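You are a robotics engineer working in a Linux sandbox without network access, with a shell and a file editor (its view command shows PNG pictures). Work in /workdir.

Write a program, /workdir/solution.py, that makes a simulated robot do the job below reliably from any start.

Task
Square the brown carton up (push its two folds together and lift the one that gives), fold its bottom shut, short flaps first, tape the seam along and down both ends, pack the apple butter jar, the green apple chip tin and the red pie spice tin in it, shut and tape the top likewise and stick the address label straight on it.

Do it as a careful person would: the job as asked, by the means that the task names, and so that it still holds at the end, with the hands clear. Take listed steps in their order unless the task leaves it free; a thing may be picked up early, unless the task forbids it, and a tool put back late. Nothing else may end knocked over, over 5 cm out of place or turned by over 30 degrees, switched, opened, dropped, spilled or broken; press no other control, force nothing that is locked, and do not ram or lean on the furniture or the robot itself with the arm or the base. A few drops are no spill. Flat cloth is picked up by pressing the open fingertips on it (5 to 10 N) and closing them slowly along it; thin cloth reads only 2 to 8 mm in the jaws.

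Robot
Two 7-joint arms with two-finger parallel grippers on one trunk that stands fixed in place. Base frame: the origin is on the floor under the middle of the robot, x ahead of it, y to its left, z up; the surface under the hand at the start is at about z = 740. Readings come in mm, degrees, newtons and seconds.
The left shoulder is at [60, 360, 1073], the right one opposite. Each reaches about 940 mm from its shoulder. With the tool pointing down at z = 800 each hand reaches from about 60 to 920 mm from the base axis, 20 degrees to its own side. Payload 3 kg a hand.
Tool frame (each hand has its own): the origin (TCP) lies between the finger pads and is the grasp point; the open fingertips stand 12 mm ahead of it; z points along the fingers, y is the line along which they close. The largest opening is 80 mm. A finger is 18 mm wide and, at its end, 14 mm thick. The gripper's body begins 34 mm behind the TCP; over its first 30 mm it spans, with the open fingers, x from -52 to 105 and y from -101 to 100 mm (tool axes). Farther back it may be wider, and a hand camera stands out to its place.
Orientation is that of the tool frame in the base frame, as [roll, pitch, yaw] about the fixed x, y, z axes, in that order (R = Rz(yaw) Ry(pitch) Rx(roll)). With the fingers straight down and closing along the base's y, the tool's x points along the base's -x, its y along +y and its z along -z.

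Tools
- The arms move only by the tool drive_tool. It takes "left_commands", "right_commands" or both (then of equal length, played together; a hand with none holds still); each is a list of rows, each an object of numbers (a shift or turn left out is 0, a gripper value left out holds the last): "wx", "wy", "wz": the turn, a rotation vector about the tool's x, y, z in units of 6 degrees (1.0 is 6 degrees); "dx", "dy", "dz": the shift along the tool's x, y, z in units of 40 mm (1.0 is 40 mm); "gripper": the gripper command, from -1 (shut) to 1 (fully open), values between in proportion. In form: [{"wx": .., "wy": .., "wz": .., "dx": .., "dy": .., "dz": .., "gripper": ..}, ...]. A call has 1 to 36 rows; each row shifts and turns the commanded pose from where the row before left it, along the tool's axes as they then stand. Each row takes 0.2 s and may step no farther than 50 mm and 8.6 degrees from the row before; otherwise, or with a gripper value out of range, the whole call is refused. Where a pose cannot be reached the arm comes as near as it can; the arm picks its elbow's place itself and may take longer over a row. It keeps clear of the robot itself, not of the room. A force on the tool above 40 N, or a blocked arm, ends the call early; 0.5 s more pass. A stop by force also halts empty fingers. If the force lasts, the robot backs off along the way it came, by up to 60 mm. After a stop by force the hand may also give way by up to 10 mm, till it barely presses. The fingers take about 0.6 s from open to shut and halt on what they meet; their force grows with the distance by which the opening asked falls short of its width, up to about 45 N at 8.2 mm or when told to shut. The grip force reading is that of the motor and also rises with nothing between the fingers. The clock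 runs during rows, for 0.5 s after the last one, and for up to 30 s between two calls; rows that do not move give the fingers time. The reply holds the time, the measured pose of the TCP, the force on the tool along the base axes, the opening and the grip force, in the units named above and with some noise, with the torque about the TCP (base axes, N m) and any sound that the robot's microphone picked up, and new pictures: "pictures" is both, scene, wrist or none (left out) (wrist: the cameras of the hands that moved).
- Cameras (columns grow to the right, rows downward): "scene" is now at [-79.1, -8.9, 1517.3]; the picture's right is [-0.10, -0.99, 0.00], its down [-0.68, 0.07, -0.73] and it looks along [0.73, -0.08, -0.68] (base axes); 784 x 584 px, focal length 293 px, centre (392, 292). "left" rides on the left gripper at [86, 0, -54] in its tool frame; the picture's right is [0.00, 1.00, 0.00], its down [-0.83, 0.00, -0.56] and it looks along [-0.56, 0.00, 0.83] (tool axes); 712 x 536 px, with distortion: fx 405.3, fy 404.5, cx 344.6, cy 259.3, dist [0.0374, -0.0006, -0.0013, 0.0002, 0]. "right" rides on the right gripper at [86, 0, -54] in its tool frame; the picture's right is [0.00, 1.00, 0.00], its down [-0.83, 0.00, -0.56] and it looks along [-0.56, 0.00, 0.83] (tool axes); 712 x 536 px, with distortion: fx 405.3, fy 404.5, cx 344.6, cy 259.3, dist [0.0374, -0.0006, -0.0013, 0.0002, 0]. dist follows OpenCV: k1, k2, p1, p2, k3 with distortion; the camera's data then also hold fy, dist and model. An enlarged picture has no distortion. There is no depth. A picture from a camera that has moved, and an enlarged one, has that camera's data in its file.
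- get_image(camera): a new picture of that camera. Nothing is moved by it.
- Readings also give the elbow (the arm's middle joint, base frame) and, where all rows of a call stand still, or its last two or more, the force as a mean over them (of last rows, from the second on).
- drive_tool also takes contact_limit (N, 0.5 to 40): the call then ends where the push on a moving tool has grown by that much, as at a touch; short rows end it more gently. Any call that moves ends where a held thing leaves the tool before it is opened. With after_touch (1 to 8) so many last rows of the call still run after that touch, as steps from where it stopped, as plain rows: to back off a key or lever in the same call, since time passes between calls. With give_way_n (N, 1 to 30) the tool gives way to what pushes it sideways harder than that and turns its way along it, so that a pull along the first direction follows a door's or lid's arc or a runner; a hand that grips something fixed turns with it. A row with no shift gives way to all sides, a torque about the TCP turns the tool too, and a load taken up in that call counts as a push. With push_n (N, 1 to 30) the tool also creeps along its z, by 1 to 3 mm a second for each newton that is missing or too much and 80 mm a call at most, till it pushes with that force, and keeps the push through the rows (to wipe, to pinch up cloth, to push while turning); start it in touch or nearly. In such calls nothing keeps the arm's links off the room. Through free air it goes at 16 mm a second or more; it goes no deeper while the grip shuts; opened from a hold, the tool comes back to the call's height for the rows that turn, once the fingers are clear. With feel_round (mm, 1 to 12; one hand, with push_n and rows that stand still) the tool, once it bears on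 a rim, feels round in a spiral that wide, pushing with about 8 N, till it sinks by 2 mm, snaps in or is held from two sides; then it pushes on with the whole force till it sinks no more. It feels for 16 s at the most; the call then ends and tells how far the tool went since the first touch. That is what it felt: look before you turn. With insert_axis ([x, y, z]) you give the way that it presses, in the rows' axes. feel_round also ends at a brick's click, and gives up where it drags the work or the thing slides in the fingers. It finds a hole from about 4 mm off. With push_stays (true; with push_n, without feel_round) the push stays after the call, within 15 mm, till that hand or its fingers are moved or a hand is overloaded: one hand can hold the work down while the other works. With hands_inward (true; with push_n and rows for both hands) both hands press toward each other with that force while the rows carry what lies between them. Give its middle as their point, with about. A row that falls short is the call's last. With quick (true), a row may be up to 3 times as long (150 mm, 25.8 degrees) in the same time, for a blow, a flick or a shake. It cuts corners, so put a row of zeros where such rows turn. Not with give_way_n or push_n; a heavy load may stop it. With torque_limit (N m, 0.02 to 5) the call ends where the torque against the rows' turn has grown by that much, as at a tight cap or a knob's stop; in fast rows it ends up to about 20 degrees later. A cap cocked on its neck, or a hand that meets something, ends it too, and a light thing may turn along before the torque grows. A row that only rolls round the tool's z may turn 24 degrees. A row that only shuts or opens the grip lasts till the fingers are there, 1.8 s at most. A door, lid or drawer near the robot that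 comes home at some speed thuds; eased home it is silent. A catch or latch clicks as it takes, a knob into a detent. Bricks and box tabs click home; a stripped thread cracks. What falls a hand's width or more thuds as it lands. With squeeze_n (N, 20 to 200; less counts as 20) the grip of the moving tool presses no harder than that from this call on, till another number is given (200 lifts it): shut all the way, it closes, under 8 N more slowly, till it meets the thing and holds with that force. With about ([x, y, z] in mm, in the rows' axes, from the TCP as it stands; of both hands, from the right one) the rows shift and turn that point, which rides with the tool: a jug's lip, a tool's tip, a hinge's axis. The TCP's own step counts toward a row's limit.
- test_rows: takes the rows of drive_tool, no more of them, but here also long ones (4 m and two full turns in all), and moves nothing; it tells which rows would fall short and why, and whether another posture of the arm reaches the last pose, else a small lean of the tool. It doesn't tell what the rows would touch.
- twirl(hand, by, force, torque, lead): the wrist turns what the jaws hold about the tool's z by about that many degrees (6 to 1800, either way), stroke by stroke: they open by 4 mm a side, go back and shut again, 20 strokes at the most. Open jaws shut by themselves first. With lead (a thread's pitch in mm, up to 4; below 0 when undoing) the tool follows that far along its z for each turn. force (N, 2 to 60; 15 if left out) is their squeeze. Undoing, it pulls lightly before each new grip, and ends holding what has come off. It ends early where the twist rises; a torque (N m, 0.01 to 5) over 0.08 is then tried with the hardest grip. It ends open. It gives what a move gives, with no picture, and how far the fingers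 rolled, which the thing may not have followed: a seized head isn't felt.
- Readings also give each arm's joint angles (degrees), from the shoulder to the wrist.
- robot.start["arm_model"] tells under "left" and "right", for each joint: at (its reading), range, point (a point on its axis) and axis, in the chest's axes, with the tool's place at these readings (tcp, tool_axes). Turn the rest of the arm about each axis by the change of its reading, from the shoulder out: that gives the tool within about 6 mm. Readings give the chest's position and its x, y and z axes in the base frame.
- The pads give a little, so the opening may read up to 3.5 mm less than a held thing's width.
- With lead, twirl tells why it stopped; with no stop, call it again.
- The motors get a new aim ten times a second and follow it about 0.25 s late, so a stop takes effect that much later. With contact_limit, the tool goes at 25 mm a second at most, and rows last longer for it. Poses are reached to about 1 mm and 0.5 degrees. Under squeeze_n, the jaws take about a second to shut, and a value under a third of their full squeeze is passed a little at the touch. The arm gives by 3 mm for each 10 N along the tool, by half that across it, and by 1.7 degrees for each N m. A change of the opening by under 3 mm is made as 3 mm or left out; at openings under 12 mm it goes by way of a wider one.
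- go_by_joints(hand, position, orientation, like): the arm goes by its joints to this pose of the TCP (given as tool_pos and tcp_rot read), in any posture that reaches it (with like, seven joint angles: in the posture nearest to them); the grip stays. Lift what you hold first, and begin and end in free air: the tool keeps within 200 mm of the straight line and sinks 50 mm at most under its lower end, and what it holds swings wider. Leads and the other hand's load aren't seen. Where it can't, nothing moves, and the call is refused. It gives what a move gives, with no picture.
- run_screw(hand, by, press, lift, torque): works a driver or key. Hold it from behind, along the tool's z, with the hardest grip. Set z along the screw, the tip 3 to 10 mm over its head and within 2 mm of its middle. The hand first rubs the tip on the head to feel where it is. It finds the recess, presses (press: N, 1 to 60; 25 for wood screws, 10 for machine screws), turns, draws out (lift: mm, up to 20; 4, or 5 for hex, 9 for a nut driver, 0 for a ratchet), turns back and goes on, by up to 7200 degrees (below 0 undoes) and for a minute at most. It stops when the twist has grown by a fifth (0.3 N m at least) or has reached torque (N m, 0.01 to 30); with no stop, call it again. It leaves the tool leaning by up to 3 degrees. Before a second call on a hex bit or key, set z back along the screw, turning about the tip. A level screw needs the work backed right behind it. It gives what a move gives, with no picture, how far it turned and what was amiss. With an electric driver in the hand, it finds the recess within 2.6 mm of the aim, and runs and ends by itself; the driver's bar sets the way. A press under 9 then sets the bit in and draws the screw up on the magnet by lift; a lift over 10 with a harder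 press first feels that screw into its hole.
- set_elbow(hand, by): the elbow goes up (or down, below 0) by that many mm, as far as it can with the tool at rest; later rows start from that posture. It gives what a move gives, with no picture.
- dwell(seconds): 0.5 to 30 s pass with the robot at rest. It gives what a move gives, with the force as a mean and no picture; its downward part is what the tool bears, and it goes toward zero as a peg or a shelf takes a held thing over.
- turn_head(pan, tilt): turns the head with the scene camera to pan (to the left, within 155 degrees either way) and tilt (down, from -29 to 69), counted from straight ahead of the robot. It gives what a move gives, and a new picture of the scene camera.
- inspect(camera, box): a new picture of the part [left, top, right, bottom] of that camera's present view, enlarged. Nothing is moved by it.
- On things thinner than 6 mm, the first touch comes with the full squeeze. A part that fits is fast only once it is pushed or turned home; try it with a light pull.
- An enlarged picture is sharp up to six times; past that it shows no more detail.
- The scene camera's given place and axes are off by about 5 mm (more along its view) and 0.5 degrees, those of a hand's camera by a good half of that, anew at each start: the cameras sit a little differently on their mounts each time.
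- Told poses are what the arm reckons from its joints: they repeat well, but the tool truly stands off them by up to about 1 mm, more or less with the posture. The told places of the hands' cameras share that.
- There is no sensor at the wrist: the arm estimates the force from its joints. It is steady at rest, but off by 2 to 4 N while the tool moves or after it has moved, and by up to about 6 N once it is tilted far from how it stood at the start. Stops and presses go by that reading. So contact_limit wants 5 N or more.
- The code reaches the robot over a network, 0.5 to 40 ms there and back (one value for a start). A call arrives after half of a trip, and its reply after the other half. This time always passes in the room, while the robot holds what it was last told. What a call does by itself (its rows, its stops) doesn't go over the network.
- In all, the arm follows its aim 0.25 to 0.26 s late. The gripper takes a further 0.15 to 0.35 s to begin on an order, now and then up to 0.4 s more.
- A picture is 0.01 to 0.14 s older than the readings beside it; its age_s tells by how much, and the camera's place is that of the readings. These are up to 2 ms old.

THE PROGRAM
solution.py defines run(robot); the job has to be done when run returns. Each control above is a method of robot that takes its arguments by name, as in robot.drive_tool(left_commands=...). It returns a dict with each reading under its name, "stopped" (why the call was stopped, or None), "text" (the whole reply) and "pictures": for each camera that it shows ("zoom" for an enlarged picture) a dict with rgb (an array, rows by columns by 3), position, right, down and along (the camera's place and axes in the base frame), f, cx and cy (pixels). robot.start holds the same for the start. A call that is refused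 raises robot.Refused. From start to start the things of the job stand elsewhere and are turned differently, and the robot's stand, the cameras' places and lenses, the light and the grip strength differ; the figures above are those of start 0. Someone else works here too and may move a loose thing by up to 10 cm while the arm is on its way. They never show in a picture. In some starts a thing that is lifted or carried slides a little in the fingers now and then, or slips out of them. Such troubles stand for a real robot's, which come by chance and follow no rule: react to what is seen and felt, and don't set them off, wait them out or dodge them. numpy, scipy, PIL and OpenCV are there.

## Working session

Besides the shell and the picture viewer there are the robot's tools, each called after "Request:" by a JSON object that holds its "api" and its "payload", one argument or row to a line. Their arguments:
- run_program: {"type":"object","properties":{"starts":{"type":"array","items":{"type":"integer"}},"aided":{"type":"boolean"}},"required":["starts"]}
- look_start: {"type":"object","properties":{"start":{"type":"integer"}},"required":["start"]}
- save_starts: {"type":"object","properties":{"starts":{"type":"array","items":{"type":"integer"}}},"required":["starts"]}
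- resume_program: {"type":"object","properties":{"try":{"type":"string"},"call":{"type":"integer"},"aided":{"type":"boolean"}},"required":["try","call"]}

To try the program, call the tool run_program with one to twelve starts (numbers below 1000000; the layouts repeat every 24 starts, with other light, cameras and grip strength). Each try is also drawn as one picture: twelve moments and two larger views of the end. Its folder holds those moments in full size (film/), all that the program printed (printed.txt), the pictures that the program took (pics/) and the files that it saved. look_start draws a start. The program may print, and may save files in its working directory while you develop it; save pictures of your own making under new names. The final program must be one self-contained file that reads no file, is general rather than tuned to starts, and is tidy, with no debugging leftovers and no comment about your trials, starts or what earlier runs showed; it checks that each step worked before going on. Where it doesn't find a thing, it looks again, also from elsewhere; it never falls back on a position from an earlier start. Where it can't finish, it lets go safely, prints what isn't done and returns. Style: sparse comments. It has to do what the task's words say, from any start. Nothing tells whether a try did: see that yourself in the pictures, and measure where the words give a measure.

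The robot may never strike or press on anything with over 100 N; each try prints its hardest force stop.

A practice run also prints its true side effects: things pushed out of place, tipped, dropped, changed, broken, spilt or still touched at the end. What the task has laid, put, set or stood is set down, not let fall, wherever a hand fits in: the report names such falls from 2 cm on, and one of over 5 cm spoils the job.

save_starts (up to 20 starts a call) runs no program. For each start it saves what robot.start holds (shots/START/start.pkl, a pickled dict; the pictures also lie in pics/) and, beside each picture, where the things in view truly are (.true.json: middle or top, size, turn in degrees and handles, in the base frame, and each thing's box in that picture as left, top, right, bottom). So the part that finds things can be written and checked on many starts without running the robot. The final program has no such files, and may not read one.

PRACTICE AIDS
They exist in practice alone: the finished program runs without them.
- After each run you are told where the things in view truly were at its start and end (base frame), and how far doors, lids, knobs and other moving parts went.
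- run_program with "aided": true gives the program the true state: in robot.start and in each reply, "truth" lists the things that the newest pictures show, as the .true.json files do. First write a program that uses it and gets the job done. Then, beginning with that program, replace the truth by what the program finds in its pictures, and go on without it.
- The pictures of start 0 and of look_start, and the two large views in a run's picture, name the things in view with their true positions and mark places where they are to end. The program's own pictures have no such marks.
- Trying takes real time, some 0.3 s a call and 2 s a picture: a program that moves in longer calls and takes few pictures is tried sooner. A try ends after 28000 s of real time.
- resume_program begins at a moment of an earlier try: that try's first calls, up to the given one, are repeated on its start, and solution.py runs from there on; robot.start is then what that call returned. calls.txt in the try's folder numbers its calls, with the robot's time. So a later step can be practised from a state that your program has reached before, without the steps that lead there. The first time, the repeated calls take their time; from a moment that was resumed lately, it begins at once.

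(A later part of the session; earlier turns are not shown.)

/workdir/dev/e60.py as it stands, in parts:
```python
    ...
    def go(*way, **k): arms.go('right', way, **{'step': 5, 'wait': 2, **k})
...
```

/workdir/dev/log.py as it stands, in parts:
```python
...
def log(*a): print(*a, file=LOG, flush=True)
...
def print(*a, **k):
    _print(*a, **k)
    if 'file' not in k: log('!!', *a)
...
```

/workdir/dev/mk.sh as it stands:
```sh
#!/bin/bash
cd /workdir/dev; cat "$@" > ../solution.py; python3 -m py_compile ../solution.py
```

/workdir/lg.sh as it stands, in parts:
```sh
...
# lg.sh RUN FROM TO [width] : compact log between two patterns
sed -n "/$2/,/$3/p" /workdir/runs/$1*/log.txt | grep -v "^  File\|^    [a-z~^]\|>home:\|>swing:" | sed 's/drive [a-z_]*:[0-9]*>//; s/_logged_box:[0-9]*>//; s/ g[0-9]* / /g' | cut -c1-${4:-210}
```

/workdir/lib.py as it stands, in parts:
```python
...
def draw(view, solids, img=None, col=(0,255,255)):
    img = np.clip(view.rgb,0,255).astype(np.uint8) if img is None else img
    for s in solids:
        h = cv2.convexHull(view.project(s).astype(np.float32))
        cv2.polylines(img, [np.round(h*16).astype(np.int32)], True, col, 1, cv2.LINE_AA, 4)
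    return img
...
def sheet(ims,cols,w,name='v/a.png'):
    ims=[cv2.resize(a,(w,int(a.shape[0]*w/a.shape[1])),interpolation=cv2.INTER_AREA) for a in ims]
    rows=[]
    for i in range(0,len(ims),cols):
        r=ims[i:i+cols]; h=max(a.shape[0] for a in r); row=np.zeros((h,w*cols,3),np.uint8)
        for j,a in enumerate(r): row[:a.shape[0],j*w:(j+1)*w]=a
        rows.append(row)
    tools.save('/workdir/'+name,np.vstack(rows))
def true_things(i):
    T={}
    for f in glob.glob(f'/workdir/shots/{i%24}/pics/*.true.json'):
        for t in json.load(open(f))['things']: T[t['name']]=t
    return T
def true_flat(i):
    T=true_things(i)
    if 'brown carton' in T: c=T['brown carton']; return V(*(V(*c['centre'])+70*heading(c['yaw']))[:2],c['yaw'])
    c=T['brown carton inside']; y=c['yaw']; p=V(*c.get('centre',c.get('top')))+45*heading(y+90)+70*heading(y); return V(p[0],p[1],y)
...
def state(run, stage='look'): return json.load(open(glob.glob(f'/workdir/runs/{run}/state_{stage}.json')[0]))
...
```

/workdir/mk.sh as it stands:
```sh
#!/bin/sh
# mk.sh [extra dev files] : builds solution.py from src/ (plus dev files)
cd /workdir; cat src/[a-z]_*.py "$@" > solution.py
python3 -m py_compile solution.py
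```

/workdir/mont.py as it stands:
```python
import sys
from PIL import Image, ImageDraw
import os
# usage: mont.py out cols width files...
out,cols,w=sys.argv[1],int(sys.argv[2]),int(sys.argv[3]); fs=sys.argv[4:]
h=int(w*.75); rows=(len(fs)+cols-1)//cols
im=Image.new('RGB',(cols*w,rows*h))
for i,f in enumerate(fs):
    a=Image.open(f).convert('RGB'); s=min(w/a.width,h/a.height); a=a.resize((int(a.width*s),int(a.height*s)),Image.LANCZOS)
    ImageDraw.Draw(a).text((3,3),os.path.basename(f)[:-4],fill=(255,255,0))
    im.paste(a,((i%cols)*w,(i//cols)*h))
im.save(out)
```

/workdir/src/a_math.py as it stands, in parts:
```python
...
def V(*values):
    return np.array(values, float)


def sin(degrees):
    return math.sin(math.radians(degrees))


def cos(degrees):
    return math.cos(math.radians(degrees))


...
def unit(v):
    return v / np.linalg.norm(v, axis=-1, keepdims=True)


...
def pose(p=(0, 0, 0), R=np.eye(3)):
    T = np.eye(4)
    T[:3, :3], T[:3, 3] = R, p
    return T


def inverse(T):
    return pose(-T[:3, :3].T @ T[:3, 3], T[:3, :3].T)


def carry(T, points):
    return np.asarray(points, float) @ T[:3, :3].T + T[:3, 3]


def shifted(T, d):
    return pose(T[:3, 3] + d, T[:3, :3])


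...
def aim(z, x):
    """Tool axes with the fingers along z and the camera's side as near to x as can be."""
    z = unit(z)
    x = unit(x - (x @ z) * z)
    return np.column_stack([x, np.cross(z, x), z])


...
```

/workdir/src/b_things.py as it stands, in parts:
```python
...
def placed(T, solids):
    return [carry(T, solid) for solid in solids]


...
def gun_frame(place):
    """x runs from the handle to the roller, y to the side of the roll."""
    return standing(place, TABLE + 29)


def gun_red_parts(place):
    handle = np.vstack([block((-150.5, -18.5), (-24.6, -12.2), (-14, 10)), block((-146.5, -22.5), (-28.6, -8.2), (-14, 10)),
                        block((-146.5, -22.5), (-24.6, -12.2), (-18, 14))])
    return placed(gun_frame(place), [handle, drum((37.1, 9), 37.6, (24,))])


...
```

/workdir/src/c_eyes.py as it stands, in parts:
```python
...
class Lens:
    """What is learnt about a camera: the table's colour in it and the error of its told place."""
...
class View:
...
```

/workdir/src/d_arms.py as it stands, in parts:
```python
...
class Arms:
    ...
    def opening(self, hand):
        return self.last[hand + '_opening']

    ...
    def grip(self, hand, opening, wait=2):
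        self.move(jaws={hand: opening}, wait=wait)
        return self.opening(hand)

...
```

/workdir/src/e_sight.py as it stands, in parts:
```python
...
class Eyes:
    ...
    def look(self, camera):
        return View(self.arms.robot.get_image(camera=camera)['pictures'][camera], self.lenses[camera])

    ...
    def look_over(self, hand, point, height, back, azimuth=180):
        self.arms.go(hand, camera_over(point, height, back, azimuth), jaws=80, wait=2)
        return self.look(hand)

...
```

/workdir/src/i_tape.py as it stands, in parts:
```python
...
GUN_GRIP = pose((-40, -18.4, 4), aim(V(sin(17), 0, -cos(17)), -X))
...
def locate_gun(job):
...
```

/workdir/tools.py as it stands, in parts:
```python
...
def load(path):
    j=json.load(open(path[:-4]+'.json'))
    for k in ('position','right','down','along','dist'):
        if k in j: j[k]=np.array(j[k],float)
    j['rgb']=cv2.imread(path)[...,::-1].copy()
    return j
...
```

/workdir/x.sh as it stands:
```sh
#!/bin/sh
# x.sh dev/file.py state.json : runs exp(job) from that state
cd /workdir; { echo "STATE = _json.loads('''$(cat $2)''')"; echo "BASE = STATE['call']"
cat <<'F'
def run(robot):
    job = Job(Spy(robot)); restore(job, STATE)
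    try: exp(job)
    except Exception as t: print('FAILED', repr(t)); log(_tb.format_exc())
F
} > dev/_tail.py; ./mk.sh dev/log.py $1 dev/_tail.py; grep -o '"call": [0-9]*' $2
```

View /workdir/runs/056_start8/film.png

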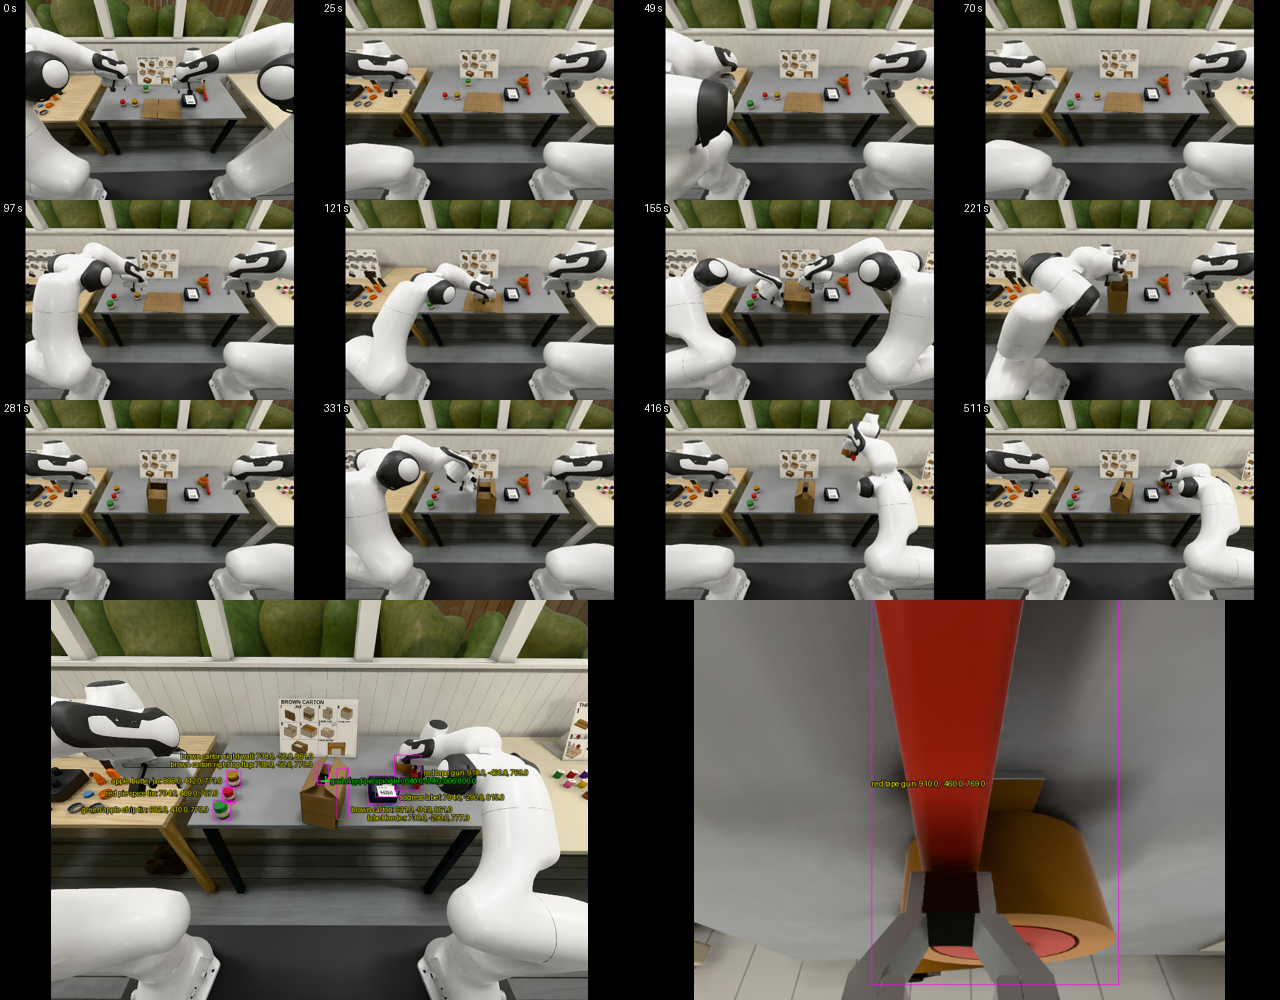

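```bash
cd /workdir; cat > t11.py <<'E'
from lib import *
GRIP = GUN_GRIP
L = Lens(3,.35); g,e = state('056_start7')['lenses']['right']; L.grey, L.error = V(*g), V(*e)
CAM = pose((86,0,-54), np.column_stack([[0,1,0], unit(V(-.83,0,-.56)), unit(V(-.56,0,.83))]))
ims=[]
for n in (191,196,207,216,225,236):
    v = View(tools.load(f'runs/057_start7/pics/{n}_right.png'), L)
    hand = v.told @ inverse(CAM)
    G = hand @ inverse(GRIP)
    parts = placed(G @ inverse(gun_frame(V(0,0,0))), gun_red_parts(V(0,0,0)))
    ims.append(draw(v, parts))
sheet(ims,3,600)
E
python3 t11.py
```

```text
(no output)
```

View /workdir/v/a.png

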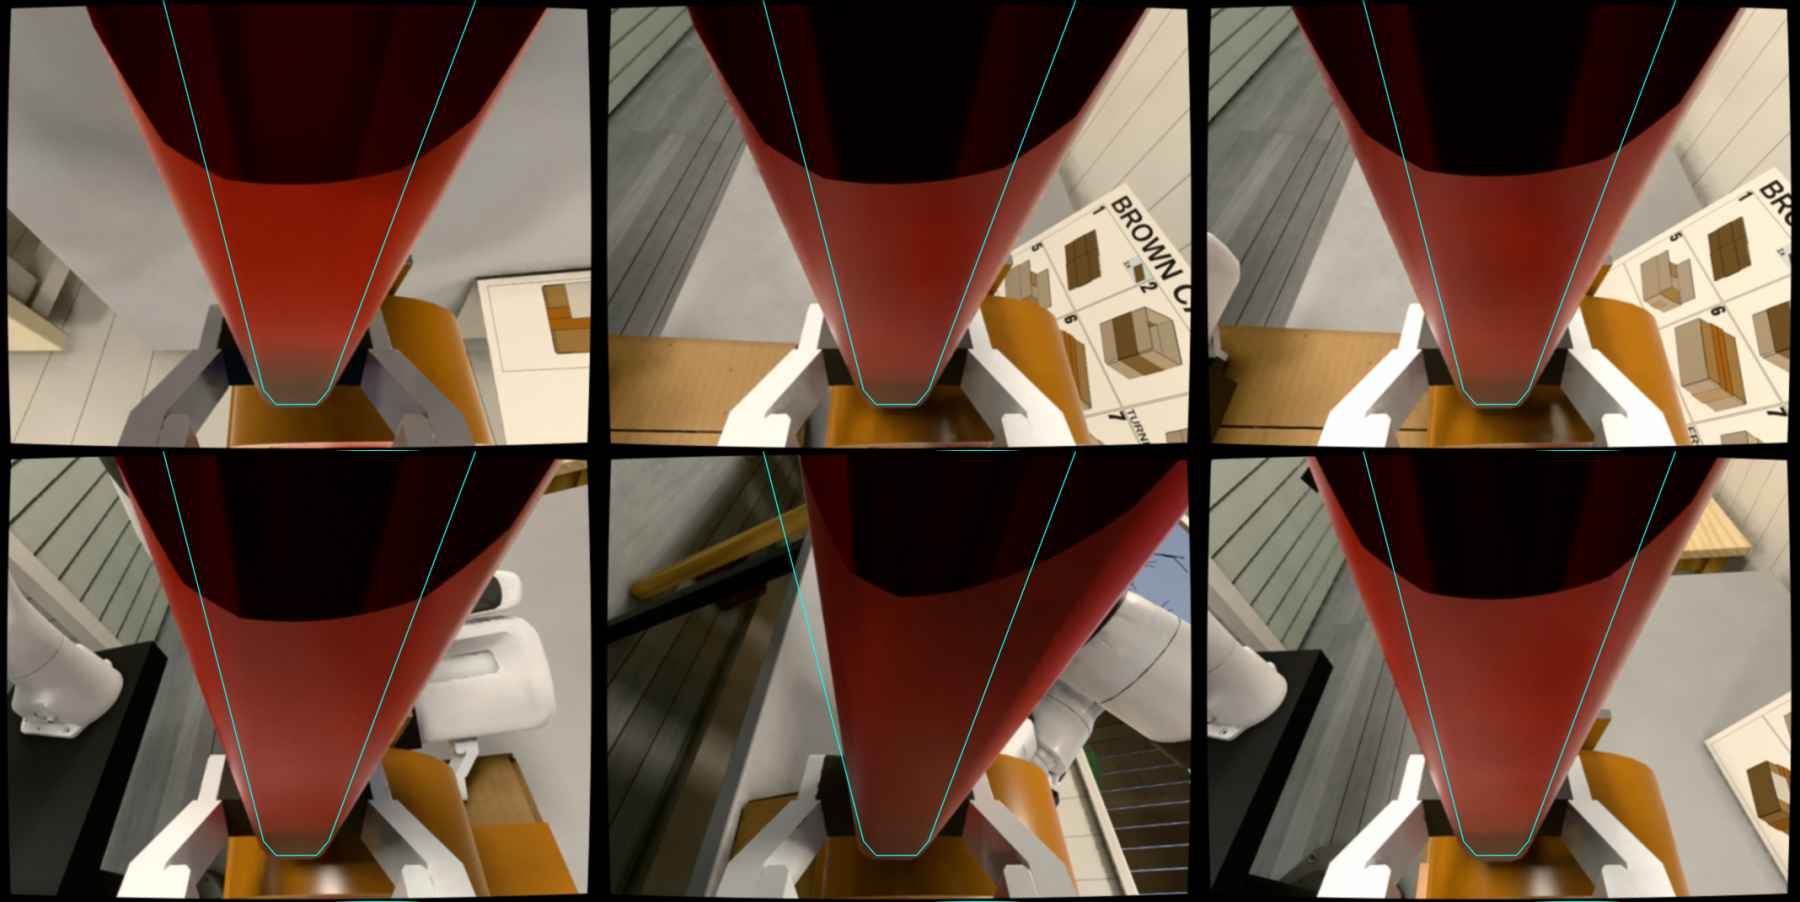

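```bash
cd /workdir
cat > dev/e61.py <<'E'
def exp(job):
    arms = job.arms
    locate_gun(job); G = gun_frame(job.gun)
    for z in (14, 10, 6, 3, 0, -3, -6, -9):
        T = G @ pose((-45, -18.4, z), aim(-Z, -X))
        arms.go('right', T, jaws=40, step=10, wait=1)
        arms.grip('right', 0); log('z', z, arms.opening('right'))
        arms.grip('right', 40)
    arms.go('right', shifted(T, 50 * Z), step=20)
    locate_gun(job); G = gun_frame(job.gun)
    for z in (10, 4, 2, 0, -2, -4, -6):
        T = G @ pose((-40, -18.4, z), aim(V(sin(13), 0, -cos(13)), -X))
        arms.go('right', T, jaws=40, step=8, wait=3); log('tilt 13 z', z)
    job.eyes.look('right')
    arms.go('right', shifted(T, 50 * Z), step=20)
    for z in (10, 8, 6, 4, 2, 0):
        T = G @ pose((-40, -18.4, z), aim(V(sin(17), 0, -cos(17)), -X))
        arms.go('right', T, jaws=40, step=8, wait=3); log('tilt 17 z', z)
    arms.go('right', shifted(T, 50 * Z), step=20)
    for az, back in ((0, 150), (90, 150), (-60, 150)):
        arms.go('right', shifted(T, 150 * Z))
        c = carry(G, (-60, -18, 0))
        try: job.eyes.look_over('right', c, 170, back, job.gun[2] + 180 + az)
        except Trouble as t: log(t)
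E
./x.sh dev/e61.py runs/056_start7/state_fold1.json
```

```text
"call": 148
```

Request:
{"api": "resume_program", "payload": {
  "try": "056_start7",
  "call": 148,
  "aided": true
}}

```text
start 7: the program ran to its end; ended at 407 s after 58 calls; force stops 0; side effects: none; picture: runs/058_start7/film.png
truly, at the start (base frame, mm): brown carton middle [697.0, 163.0, 742.0], turned -79.0 degrees; apple butter jar middle [721.0, 322.0, 773.0], turned -121.0 degrees; brown carton inside top [653.0, 155.0, 813.0], turned -79.0 degrees; green apple chip tin middle [851.0, 395.0, 775.0], turned -155.0 degrees; red pie spice tin middle [554.0, 312.0, 767.0], turned -173.0 degrees; address label middle [579.0, -167.0, 815.0], turned -86.0 degrees; brown carton left bottom flap middle [611.0, 178.0, 748.0], turned to 0.0 degrees (shut 90.0, open 0.0); brown carton left wall middle [692.0, 193.0, 748.0], turned to 2.0 degrees (shut 90.0, open 0.0); brown carton front bottom flap middle [612.0, 148.0, 742.0], turned to 0.0 degrees (shut 90.0, open 0.0); label feeder middle [605.0, -166.0, 777.0], turned -86.0 degrees; brown carton left top flap middle [773.0, 208.0, 748.0], turned to 0.0 degrees (shut 90.0, open 0.0); brown carton back bottom flap middle [638.0, 10.0, 751.0], turned to 0.0 degrees (shut 90.0, open 0.0); brown carton right bottom flap middle [647.0, -19.0, 744.0], turned to -0.0 degrees (shut 90.0, open 0.0); brown carton front top flap middle [782.0, 179.0, 742.0], turned to 0.0 degrees (shut 90.0, open 0.0)
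truly, at the end (base frame, mm): brown carton middle [617.0, -53.0, 861.0], turned 2.0 degrees; apple butter jar middle [658.0, 538.0, 773.0], turned -121.0 degrees; brown carton inside top [615.0, 19.0, 906.0], turned 2.0 degrees; green apple chip tin middle [556.0, 539.0, 775.0], turned -155.0 degrees; red pie spice tin middle [559.0, 638.0, 767.0], turned 127.0 degrees; address label middle [579.0, -167.0, 815.0], turned -86.0 degrees; red tape gun middle [786.0, -341.0, 769.0], turned -1.0 degrees; label feeder middle [605.0, -166.0, 777.0], turned -86.0 degrees; brown carton front top flap middle [617.0, -52.0, 775.0], turned to 0.6 degrees (shut 90.0, open 0.0); brown carton front bottom flap middle [616.0, -31.0, 940.0], turned to 37.4 degrees (shut 90.0, open 0.0); brown carton right wall middle [716.0, 22.0, 861.0], turned to 89.9 degrees (shut 90.0, open 0.0); brown carton right bottom flap middle [681.0, 21.0, 911.0], turned to 86.0 degrees (shut 90.0, open 0.0); brown carton right top flap middle [716.0, 22.0, 779.0], turned to -0.0 degrees (shut 90.0, open 0.0); brown carton left bottom flap middle [548.0, 17.0, 911.0], turned to 86.0 degrees (shut 90.0, open 0.0); brown carton left wall middle [513.0, 16.0, 861.0], turned to 89.9 degrees (shut 90.0, open 0.0); brown carton left top flap middle [513.0, 16.0, 779.0], turned to 0.0 degrees (shut 90.0, open 0.0)
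truly, parts that move: brown carton left bottom flap turns from 90 (shut) to 0 (open) degrees: 0 at the start, 0 to 86 on the way, 86 at the end; brown carton left wall turns from 90 (shut) to 0 (open) degrees: 2 at the start, 2 to 89.9 on the way, 89.9 at the end; brown carton front bottom flap turns from 90 (shut) to 0 (open) degrees: 0 at the start, 0 to 37.4 on the way, 37.4 at the end; brown carton left top flap turns from 90 (shut) to 0 (open) degrees: 0 at the start, 0 to 0 on the way, 0 at the end; brown carton back bottom flap turns from 90 (shut) to 0 (open) degrees: 0 at the start, 0 to 42.7 on the way, 42.7 at the end; brown carton right bottom flap turns from 90 (shut) to 0 (open) degrees: -0 at the start, -0 to 86 on the way, 86 at the end; brown carton front top flap turns from 90 (shut) to 0 (open) degrees: 0 at the start, 0 to 0.6 on the way, 0.6 at the end; brown carton back wall turns from 90 (shut) to 0 (open) degrees: 90.1 at the start, 90.1 to 90.1 on the way, 90.1 at the end
```

```bash
cd /workdir; cat runs/058_start7/log.txt | sed 's/drive [a-z_]*:[0-9]*>//; s/ q[-0-9,]*//' | grep -v "o40\.\|o39\.9 g0 *$" | cut -c1-150 | tail -32;  grep -B1 "^tilt" runs/058_start7/log.txt | sed 's/drive [a-z_]*:[0-9]*>//; s/ q[-0-9,]*//' | paste - - | cut -c1-150; ls runs/058_start7/pics/*.png
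```

```text
z 0 22.1
169 [354.4] drive exp:1768 |r p742.2,-357.9,765.8 F-1.4,1.0,2.3 T-0.07,0.19,0.16 o22.1 g20 
z -3 22.1
172 [358.0] drive exp:1768 |r p742.3,-357.8,762.7 F-0.4,0.8,-0.9 T-0.28,-0.05,-0.14 o22.1 g20 
z -6 22.1
175 [361.7] drive exp:1768 |r p742.4,-357.7,759.6 F0.0,1.2,1.9 T0.12,0.09,0.20 o22.1 g20 
z -9 22.1
179 [368.2] inspe search:734>zoom_across:696 back B=42.7 [617.0, -53.0, 861.0] 2.0 90
180 [371.2] locate_gun:1222 |r p722.4,-354.6,882.8 F-2.4,1.1,-0.3 T-0.15,-0.18,0.00 o49.9 g0 
181 [371.2] get_i exp:1771>locate_gun:1223 back B=42.7 front B=37.4 left B=86.0 left wall=89.9 right B=86.0 right wall=89.9 [617.0, -53.0, 861.0] 2.0 
tilt 13 z 10
tilt 13 z 4
tilt 13 z 2
tilt 13 z 0
tilt 13 z -2
tilt 13 z -4
tilt 13 z -6
189 [383.1] get_i exp:1775 back B=42.7 front B=37.4 right B=86.0 right wall=89.9 [617.0, -53.0, 861.0] 2.0 90
tilt 17 z 10
tilt 17 z 8
tilt 17 z 6
tilt 17 z 4
tilt 17 z 2
tilt 17 z 0
199 [396.8] look_over:699 |r p663.0,-354.8,856.9 F0.6,-0.1,0.2 T0.01,0.19,-0.12 o80.0 g0 
200 [396.8] get_i exp:1784>look_over:700 front B=37.4 left B=86.0 left wall=89.9 right B=86.0 right wall=89.9 [617.0, -53.0, 861.0] 2.0 90
201 [398.0] drive exp:1782 |r p747.3,-356.6,919.8 F-1.1,1.5,-0.4 T-0.21,-0.11,-0.08 o80.0 g0 
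202 [401.3] look_over:699 |r p725.5,-419.9,855.9 F-0.5,0.6,0.7 T0.07,0.14,-0.15 o80.0 g0 
203 [401.3] get_i exp:1784>look_over:700 back B=42.7 front B=37.4 right B=86.0 right wall=89.9 [617.0, -53.0, 861.0] 2.0 90
204 [404.3] drive exp:1782 |r p746.8,-357.2,919.6 F-1.1,0.5,-1.3 T-0.11,-0.14,-0.03 o80.0 g0 
205 [406.8] look_over:699 |r p696.7,-299.4,856.8 F0.6,1.5,-0.6 T-0.02,0.16,0.11 o80.0 g0 
206 [406.8] get_i exp:1784>look_over:700 front B=37.4 left B=86.0 left wall=89.9 right B=86.0 right wall=89.9 [617.0, -53.0, 861.0] 2.0 90
182 [375.2] drive exp:1774 |r p746.8,-356.7,779.0 F-0.4,0.8,-1.2 T0.03,-0.12,0.06 o40.0 g0 	tilt 13 z 10
183 [376.5] drive exp:1774 |r p746.8,-356.5,773.8 F0.0,0.6,-1.3 T0.03,0.02,-0.11 o40.0 g0 	tilt 13 z 4
184 [377.8] drive exp:1774 |r p747.0,-356.6,771.6 F0.5,0.5,0.3 T0.06,0.06,0.14 o40.0 g0 	tilt 13 z 2
185 [379.1] drive exp:1774 |r p746.9,-356.6,769.7 F0.1,0.0,0.4 T-0.02,-0.06,0.05 o40.0 g0 	tilt 13 z 0
186 [380.5] drive exp:1774 |r p746.6,-356.6,767.7 F0.0,0.3,1.5 T-0.03,0.14,0.19 o40.0 g0 	tilt 13 z -2
187 [381.8] drive exp:1774 |r p746.8,-356.7,765.8 F-0.3,0.4,1.3 T-0.05,-0.06,0.11 o40.0 g0 	tilt 13 z -4
188 [383.1] drive exp:1774 |r p746.9,-356.6,763.9 F-1.3,-0.4,0.0 T-0.02,-0.10,-0.08 o40.0 g0 	tilt 13 z -6
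--	191 [386.4] drive exp:1779 |r p746.7,-356.6,780.0 F1.0,-0.8,-1.0 T0.05,0.10,-0.02 o40.0 g0 
tilt 17 z 10	192 [387.7] drive exp:1779 |r p746.8,-356.5,777.7 F2.0,-0.8,0.5 T0.13,0.30,0.05 o40.0 g0 
tilt 17 z 8	193 [389.0] drive exp:1779 |r p746.7,-356.6,775.7 F1.4,-1.0,1.5 T0.15,0.20,-0.03 o40.0 g0 
tilt 17 z 6	194 [390.3] drive exp:1779 |r p747.0,-356.5,773.4 F0.7,0.2,0.8 T-0.22,0.22,0.06 o40.0 g0 
tilt 17 z 4	195 [391.6] drive exp:1779 |r p746.9,-356.5,771.5 F-0.6,0.7,0.6 T-0.01,0.12,0.03 o40.0 g0 
tilt 17 z 2	196 [392.9] drive exp:1779 |r p747.1,-356.5,769.6 F0.8,0.5,2.4 T0.00,0.18,-0.04 o40.0 g0 
tilt 17 z 0	
runs/058_start7/pics/184_scene.png
runs/058_start7/pics/185_zoom.png
runs/058_start7/pics/187_right.png
runs/058_start7/pics/216_zoom.png
runs/058_start7/pics/218_right.png
runs/058_start7/pics/226_right.png
runs/058_start7/pics/238_right.png
runs/058_start7/pics/241_right.png
runs/058_start7/pics/244_right.png
```

```bash
cd /workdir; grep "^z " runs/058_start7/log.txt | tr '\n' ';'; python3 mont.py v/a.png 2 712 runs/058_start7/pics/{226,238,241,244}_right.png
```

```text
z 14 21.9;z 10 22.1;z 6 22.1;z 3 22.1;z 0 22.1;z -3 22.1;z -6 22.1;z -9 22.1;
```

View /workdir/v/a.png

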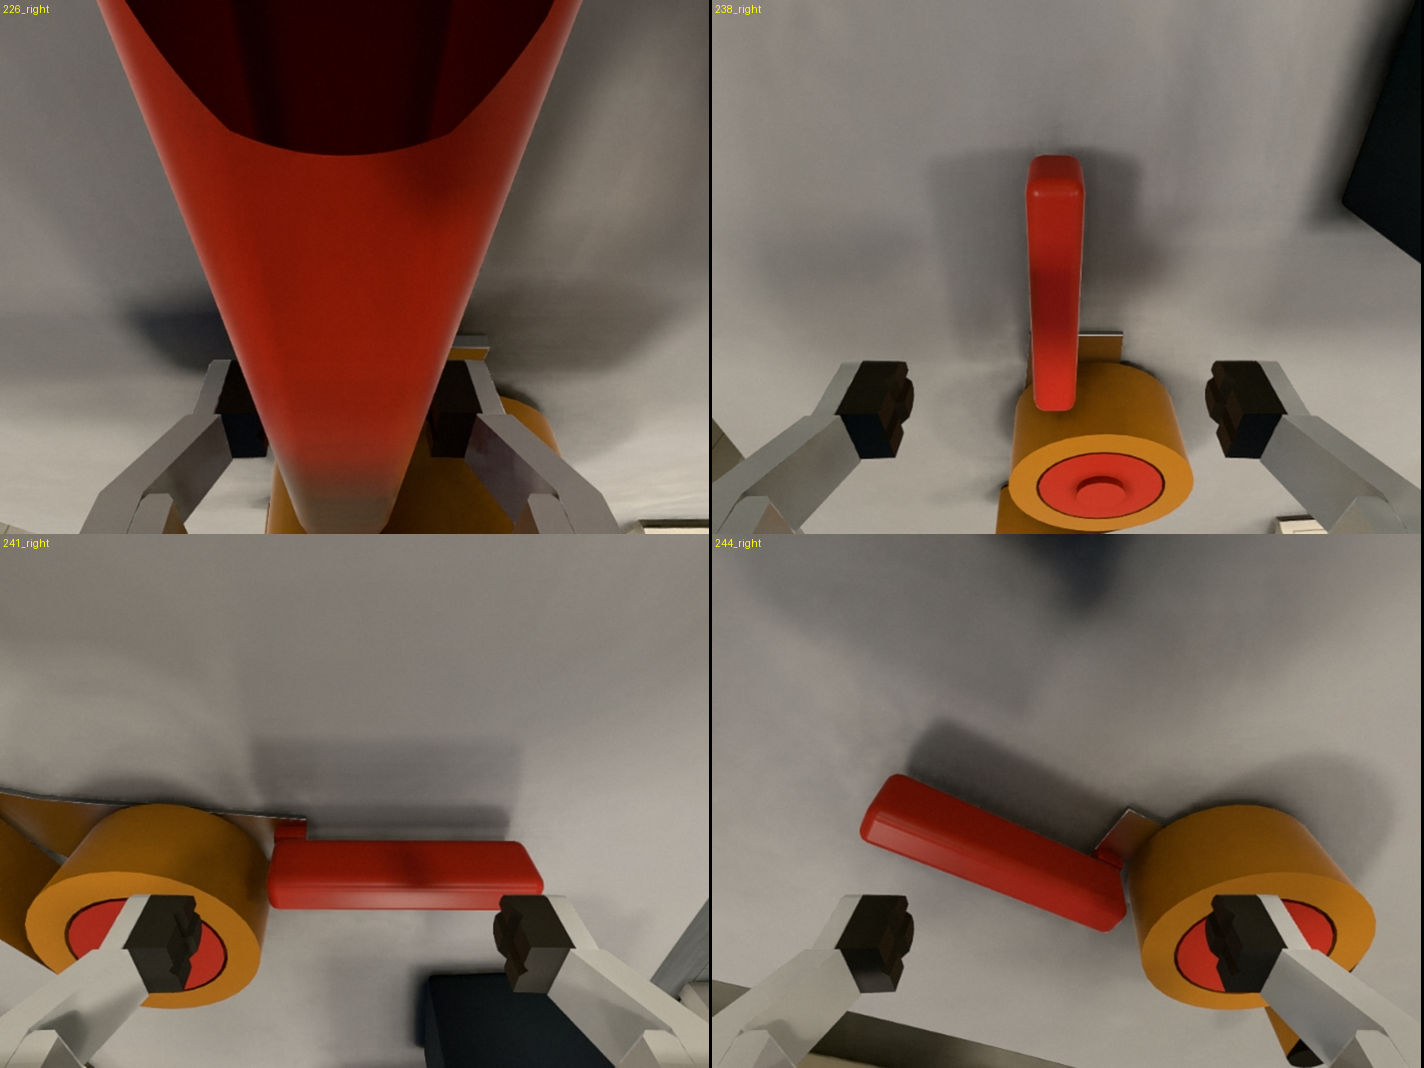

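```bash
cd /workdir; cat aik.py | head -70; cat > t11.py <<'E'
from lib import *
for i in range(24):
    T=true_things(i)
    def p(n): 
        t=T.get(n)
        return '      -      ' if t is None else '%4d,%4d,%4d'%(*t.get('centre',t.get('top'))[:2],t['yaw'])
    f=true_flat(i)
    print('%2d flat %4d,%4d,%4d'%(i,*f),'gun',p('red tape gun'),'lab',p('address label'),'jar',p('apple butter jar')[:9],'gr',p('green apple chip tin')[:9],'red',p('red pie spice tin')[:9])
E
python3 t11.py; for d in runs/055_start? runs/056_start?; do python3 -c "
import json,sys,numpy as np
d=json.load(open('$d/state_look.json')); t=d['table']
print('$d'[5:], 'front',t[0],'left',t[1],'leaflet x',None if t[2] is None else min(p[0] for p in t[2]), 'work',np.round(d['site'][0]),'flat',np.round(d['site'][1]),'shelf',round(d['site'][2]),'gun',np.round(d['gun']))"; done
```

```text
import sys; sys.path.insert(0,'/workdir')
from kin import *
exec(open('/workdir/dev/s1.py').read()); exec(open('/workdir/dev/s3.py').read())
LO=V(-164,-99,-164,6,-164,-33,-209); HI=V(164,99,164,174,164,179,119)
SH={'left':V(60,360,1073),'right':V(60,-360,1073)}
def dot(a,b): return (a*b).sum(-1)
def nrm(a): return a/np.linalg.norm(a,axis=-1,keepdims=True)
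def sols(h,T,step=3):
    """all postures (n,7), elbows, over joint 7"""
    q7=np.arange(-209,119.1,step); t=np.radians(q7)[:,None]
    x,y,z=T[:3,:3].T
    x6=np.cos(t)*-x+np.sin(t)*y*SG
    p6=T[:3,3]-210.4*z-88*x6
    z6=np.cross(x6,z)*1.0
    v=SH[h]-p6; L=np.linalg.norm(v,axis=1)
    a,b=math.hypot(316,82.5),math.hypot(384,82.5)
    with np.errstate(invalid='ignore'):
        A246=np.arccos((a*a+b*b-L*L)/(2*a*b)); A462=np.arccos((b*b+L*L-a*a)/(2*b*L))
        q4=-(A246+math.atan2(316,82.5)+math.atan2(384,82.5)-2*np.pi)
        ang=A462+math.atan2(82.5,384)
        u=v/L[:,None]; cz,cx=dot(u,z[None]),dot(u,x6); r=np.hypot(cz,cx); ph=np.arctan2(cx,cz)
        d=np.arccos(-np.cos(ang)/r)
    out=[]
    for sg in (1,-1):
        q6=(ph+sg*d+np.pi/2)%(2*np.pi)-np.pi/2
        z5=np.cos(q6)[:,None]*z+np.sin(q6)[:,None]*x6
        n=nrm(v-dot(v,z5)[:,None]*z5)
        p4=p6-384*z5+82.5*n
        z3=np.cos(q4)[:,None]*z5-np.sin(q4)[:,None]*n
        x3=np.sin(q4)[:,None]*z5+np.cos(q4)[:,None]*n
        ax4=np.cross(z3,x3)
        ax6=np.cross(z5[:,:]*0+z,x6)
        q5=np.arctan2(dot(np.cross(ax4,-ax6),z5),dot(ax4,-ax6))
        for s2 in (1,-1):
            q2=s2*np.arccos(np.clip(z3[:,2],-1,1)); q1=np.arctan2(s2*z3[:,1],s2*z3[:,0])
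            ax2=np.stack([-np.sin(q1),np.cos(q1),0*q1],1)
            q3=np.arctan2(dot(np.cross(ax2,ax4),z3),dot(ax2,ax4))
            out.append(np.c_[np.degrees(np.c_[q1,q2,q3,q4,q5,q6]),q7,p4,p6])
    o=np.vstack(out); o=o[np.isfinite(o).all(1)]
    m=np.minimum(o[:,:7]-LO,HI-o[:,:7]); m[:,3]=np.minimum(m[:,3]*2,o[:,3]-35)
    m=m.min(1)
    return o[m>0],m[m>0]
SG=1
def dense(Ts,mm=25,deg=6):
    out=[Ts[0]]; idx=[0]
    for A,B in zip(Ts,Ts[1:]):
        d,a=gap(A,B); n=int(max(d/mm,a/deg))+1
        out+=[between(A,B,k/n) for k in range(1,n+1)]; idx.append(len(out)-1)
    return out,idx
def best(h,Ts,jump=14,minz=900,step=2):
    D,idx=dense(Ts); prev=None; back=[]
    for i,T in enumerate(D):
        o,m=sols(h,T,step); k=o[:,9]>minz; o,m=o[k],m[k]
        if not len(o): return -1,i,None
        if prev is None: val=m; b=None
        else:
            d=np.abs(o[:,None,:7]-prev[None,:,:7]).max(2)
            c=np.where(d<jump,pv[None]-d*1e-3,-1); b=c.argmax(1); val=np.minimum(c.max(1),m+1e-3*0)
            if val.max()<=0: return -1,i,None
        back.append((o,b)); prev,pv=o,val
    j=pv.argmax(); path=[]
    for o,b in back[::-1]:
        path.append(o[j]); j=b[j] if b is not None else 0
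    path=np.array(path[::-1])
    return pv.max(),len(D),path[idx]
if __name__=='__main__':
    np.set_printoptions(precision=0,suppress=True,linewidth=200)
    for SG in (1,-1):
      for q in ([20,30,-20,100,40,60,30],[-50,-30,60,130,-100,-20,-100]):
        T,P,_=K['right'].fk(V(*q)); o,m=sols('right',T,1); k=np.abs(o[:,6]-q[6])<.5; print(SG,q,P[3]); print(o[k])
 0 flat  652,-102, -85 gun       -       lab  626,-371, -71 jar  726, 272 gr  732, 158 red  810,  46
 1 flat  730,-110, -90 gun       -       lab  650,-390, -90 jar  653, 194 gr  687, 276 red  719, 100
 2 flat  687, -12, -65 gun       -       lab  673,-275, -77 jar  588, 221 gr  638, 328 red  732, 236
 3 flat  680,  40, -90 gun  729,-376,  10 lab  600,-240, -90 jar  656, 328 gr  789, 412 red  800, 318
 4 flat  689, -79, -98 gun       -       lab  646,-312, -94 jar  664, 163 gr  726, 317 red  747, 179
 5 flat  696,   6, 172 gun       -       lab  600,-240, -90 jar  683, 303 gr  787, 392 red  829, 176
 6 flat  669,  13, -72 gun  722,-434, -12 lab  542,-258,-107 jar  591, 297 gr  807, 351 red  728, 383
 7 flat  710,  94, -79 gun       -       lab  579,-167, -86 jar  721, 322 gr  851, 395 red  554, 312
 8 flat  669, -34, -95 gun       -       lab  704,-290, -91 jar  713, 202 gr  920, 117 red  721, 314
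 9 flat  600, -64, -96 gun  539,-530,   4 lab  331,-328,-113 jar  306, -37 gr  480, 324 red  359, 152
10 flat  649,   9, -72 gun       -       lab  689,-266,-108 jar  694, 417 gr  684, 279 red  550, 255
11 flat  594, -19, -84 gun  724,-464,  13 lab  593,-270, -93 jar  793, 208 gr  754, 305 red  669, 246
12 flat  635,-109, -92 gun       -       lab  621,-350,-117 jar  512, 133 gr  830,  49 red  670, 158
13 flat  642, -47,-103 gun       -       lab  627,-298,-109 jar  680, 214 gr  592, 303 red  771, 303
14 flat  631,  47, -88 gun       -       lab  541,-214, -95 jar  591, 453 gr  558, 290 red  730, 287
15 flat  653,-115,-100 gun       -       lab  592,-377, -98 jar  575, 115 gr  836, 120 red  704, 114
16 flat  718,  31, -84 gun       -       lab  699,-251, -91 jar  846, 228 gr  938, 204 red  683, 299
17 flat  652, -70, -76 gun  713,-513,   7 lab  574,-333, -79 jar  648, 185 gr  756, 235 red  729, 315
18 flat  639,  -8,-101 gun       -       lab  566,-320,-101 jar  633, 248 gr  718, 233 red  753, 317
19 flat  658, -71, -99 gun  702,-503, -11 lab  673,-333, -75 jar  646, 189 gr  734, 291 red  800, 183
20 flat  712, -17, -86 gun  777,-448,  -3 lab  774,-282, -71 jar  609, 210 gr  803, 371 red  904,  62
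21 flat  703, -11,-106 gun       -       lab  706,-255,-115 jar  641, 225 gr  636, 363 red  826, 273
22 flat  589, 111, -88 gun       -       lab  720,-196, -84 jar  789, 324 gr  836, 224 red  604, 394
23 flat  723, -25, -78 gun       -       lab  632,-300, -89 jar  865, 303 gr  765, 343 red  555, 189
055_start0 front 508.0 left 496.0 leaflet x 928.0 work [610.  10.   1.] flat [610.  40. -90.] shelf 375 gun [ 733. -525.   -7.]
055_start3 front 508.0 left 644.0 leaflet x 996.0 work [610.  10.   1.] flat [610. 124. -90.] shelf 459 gun [ 730. -376.   10.]
056_start1 front 556.0 left 496.0 leaflet x None work [646.  10.  -3.] flat [646.  40. -90.] shelf 375 gun [ 780. -527.   10.]
056_start2 front 508.0 left 596.0 leaflet x 908.0 work [610.  10.   1.] flat [610. 108. -90.] shelf 443 gun [ 785. -414.   -2.]
056_start4 front 556.0 left 544.0 leaflet x 988.0 work [646.  10.  -3.] flat [646.  55. -90.] shelf 390 gun [ 832. -489.   13.]
056_start5 front 508.0 left 648.0 leaflet x 992.0 work [610.  10.   1.] flat [610. 124. -90.] shelf 459 gun [ 727. -376.   10.]
056_start6 front 456.0 left 592.0 leaflet x 916.0 work [610.  10.   1.] flat [610. 114. -90.] shelf 449 gun [ 724. -433.  -12.]
056_start7 front 508.0 left 696.0 leaflet x 936.0 work [610.  28.   1.] flat [610. 203. -90.] shelf 538 gun [ 788. -339.   -1.]
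056_start8 front 556.0 left 548.0 leaflet x None work [646.  10.  -3.] flat [646.  76. -90.] shelf 411 gun [ 904. -457.   -5.]
056_start9 front 256.0 left 496.0 leaflet x 748.0 work [523.  10.   8.] flat [523.  46. -90.] shelf 381 gun [ 539. -528.    4.]
```

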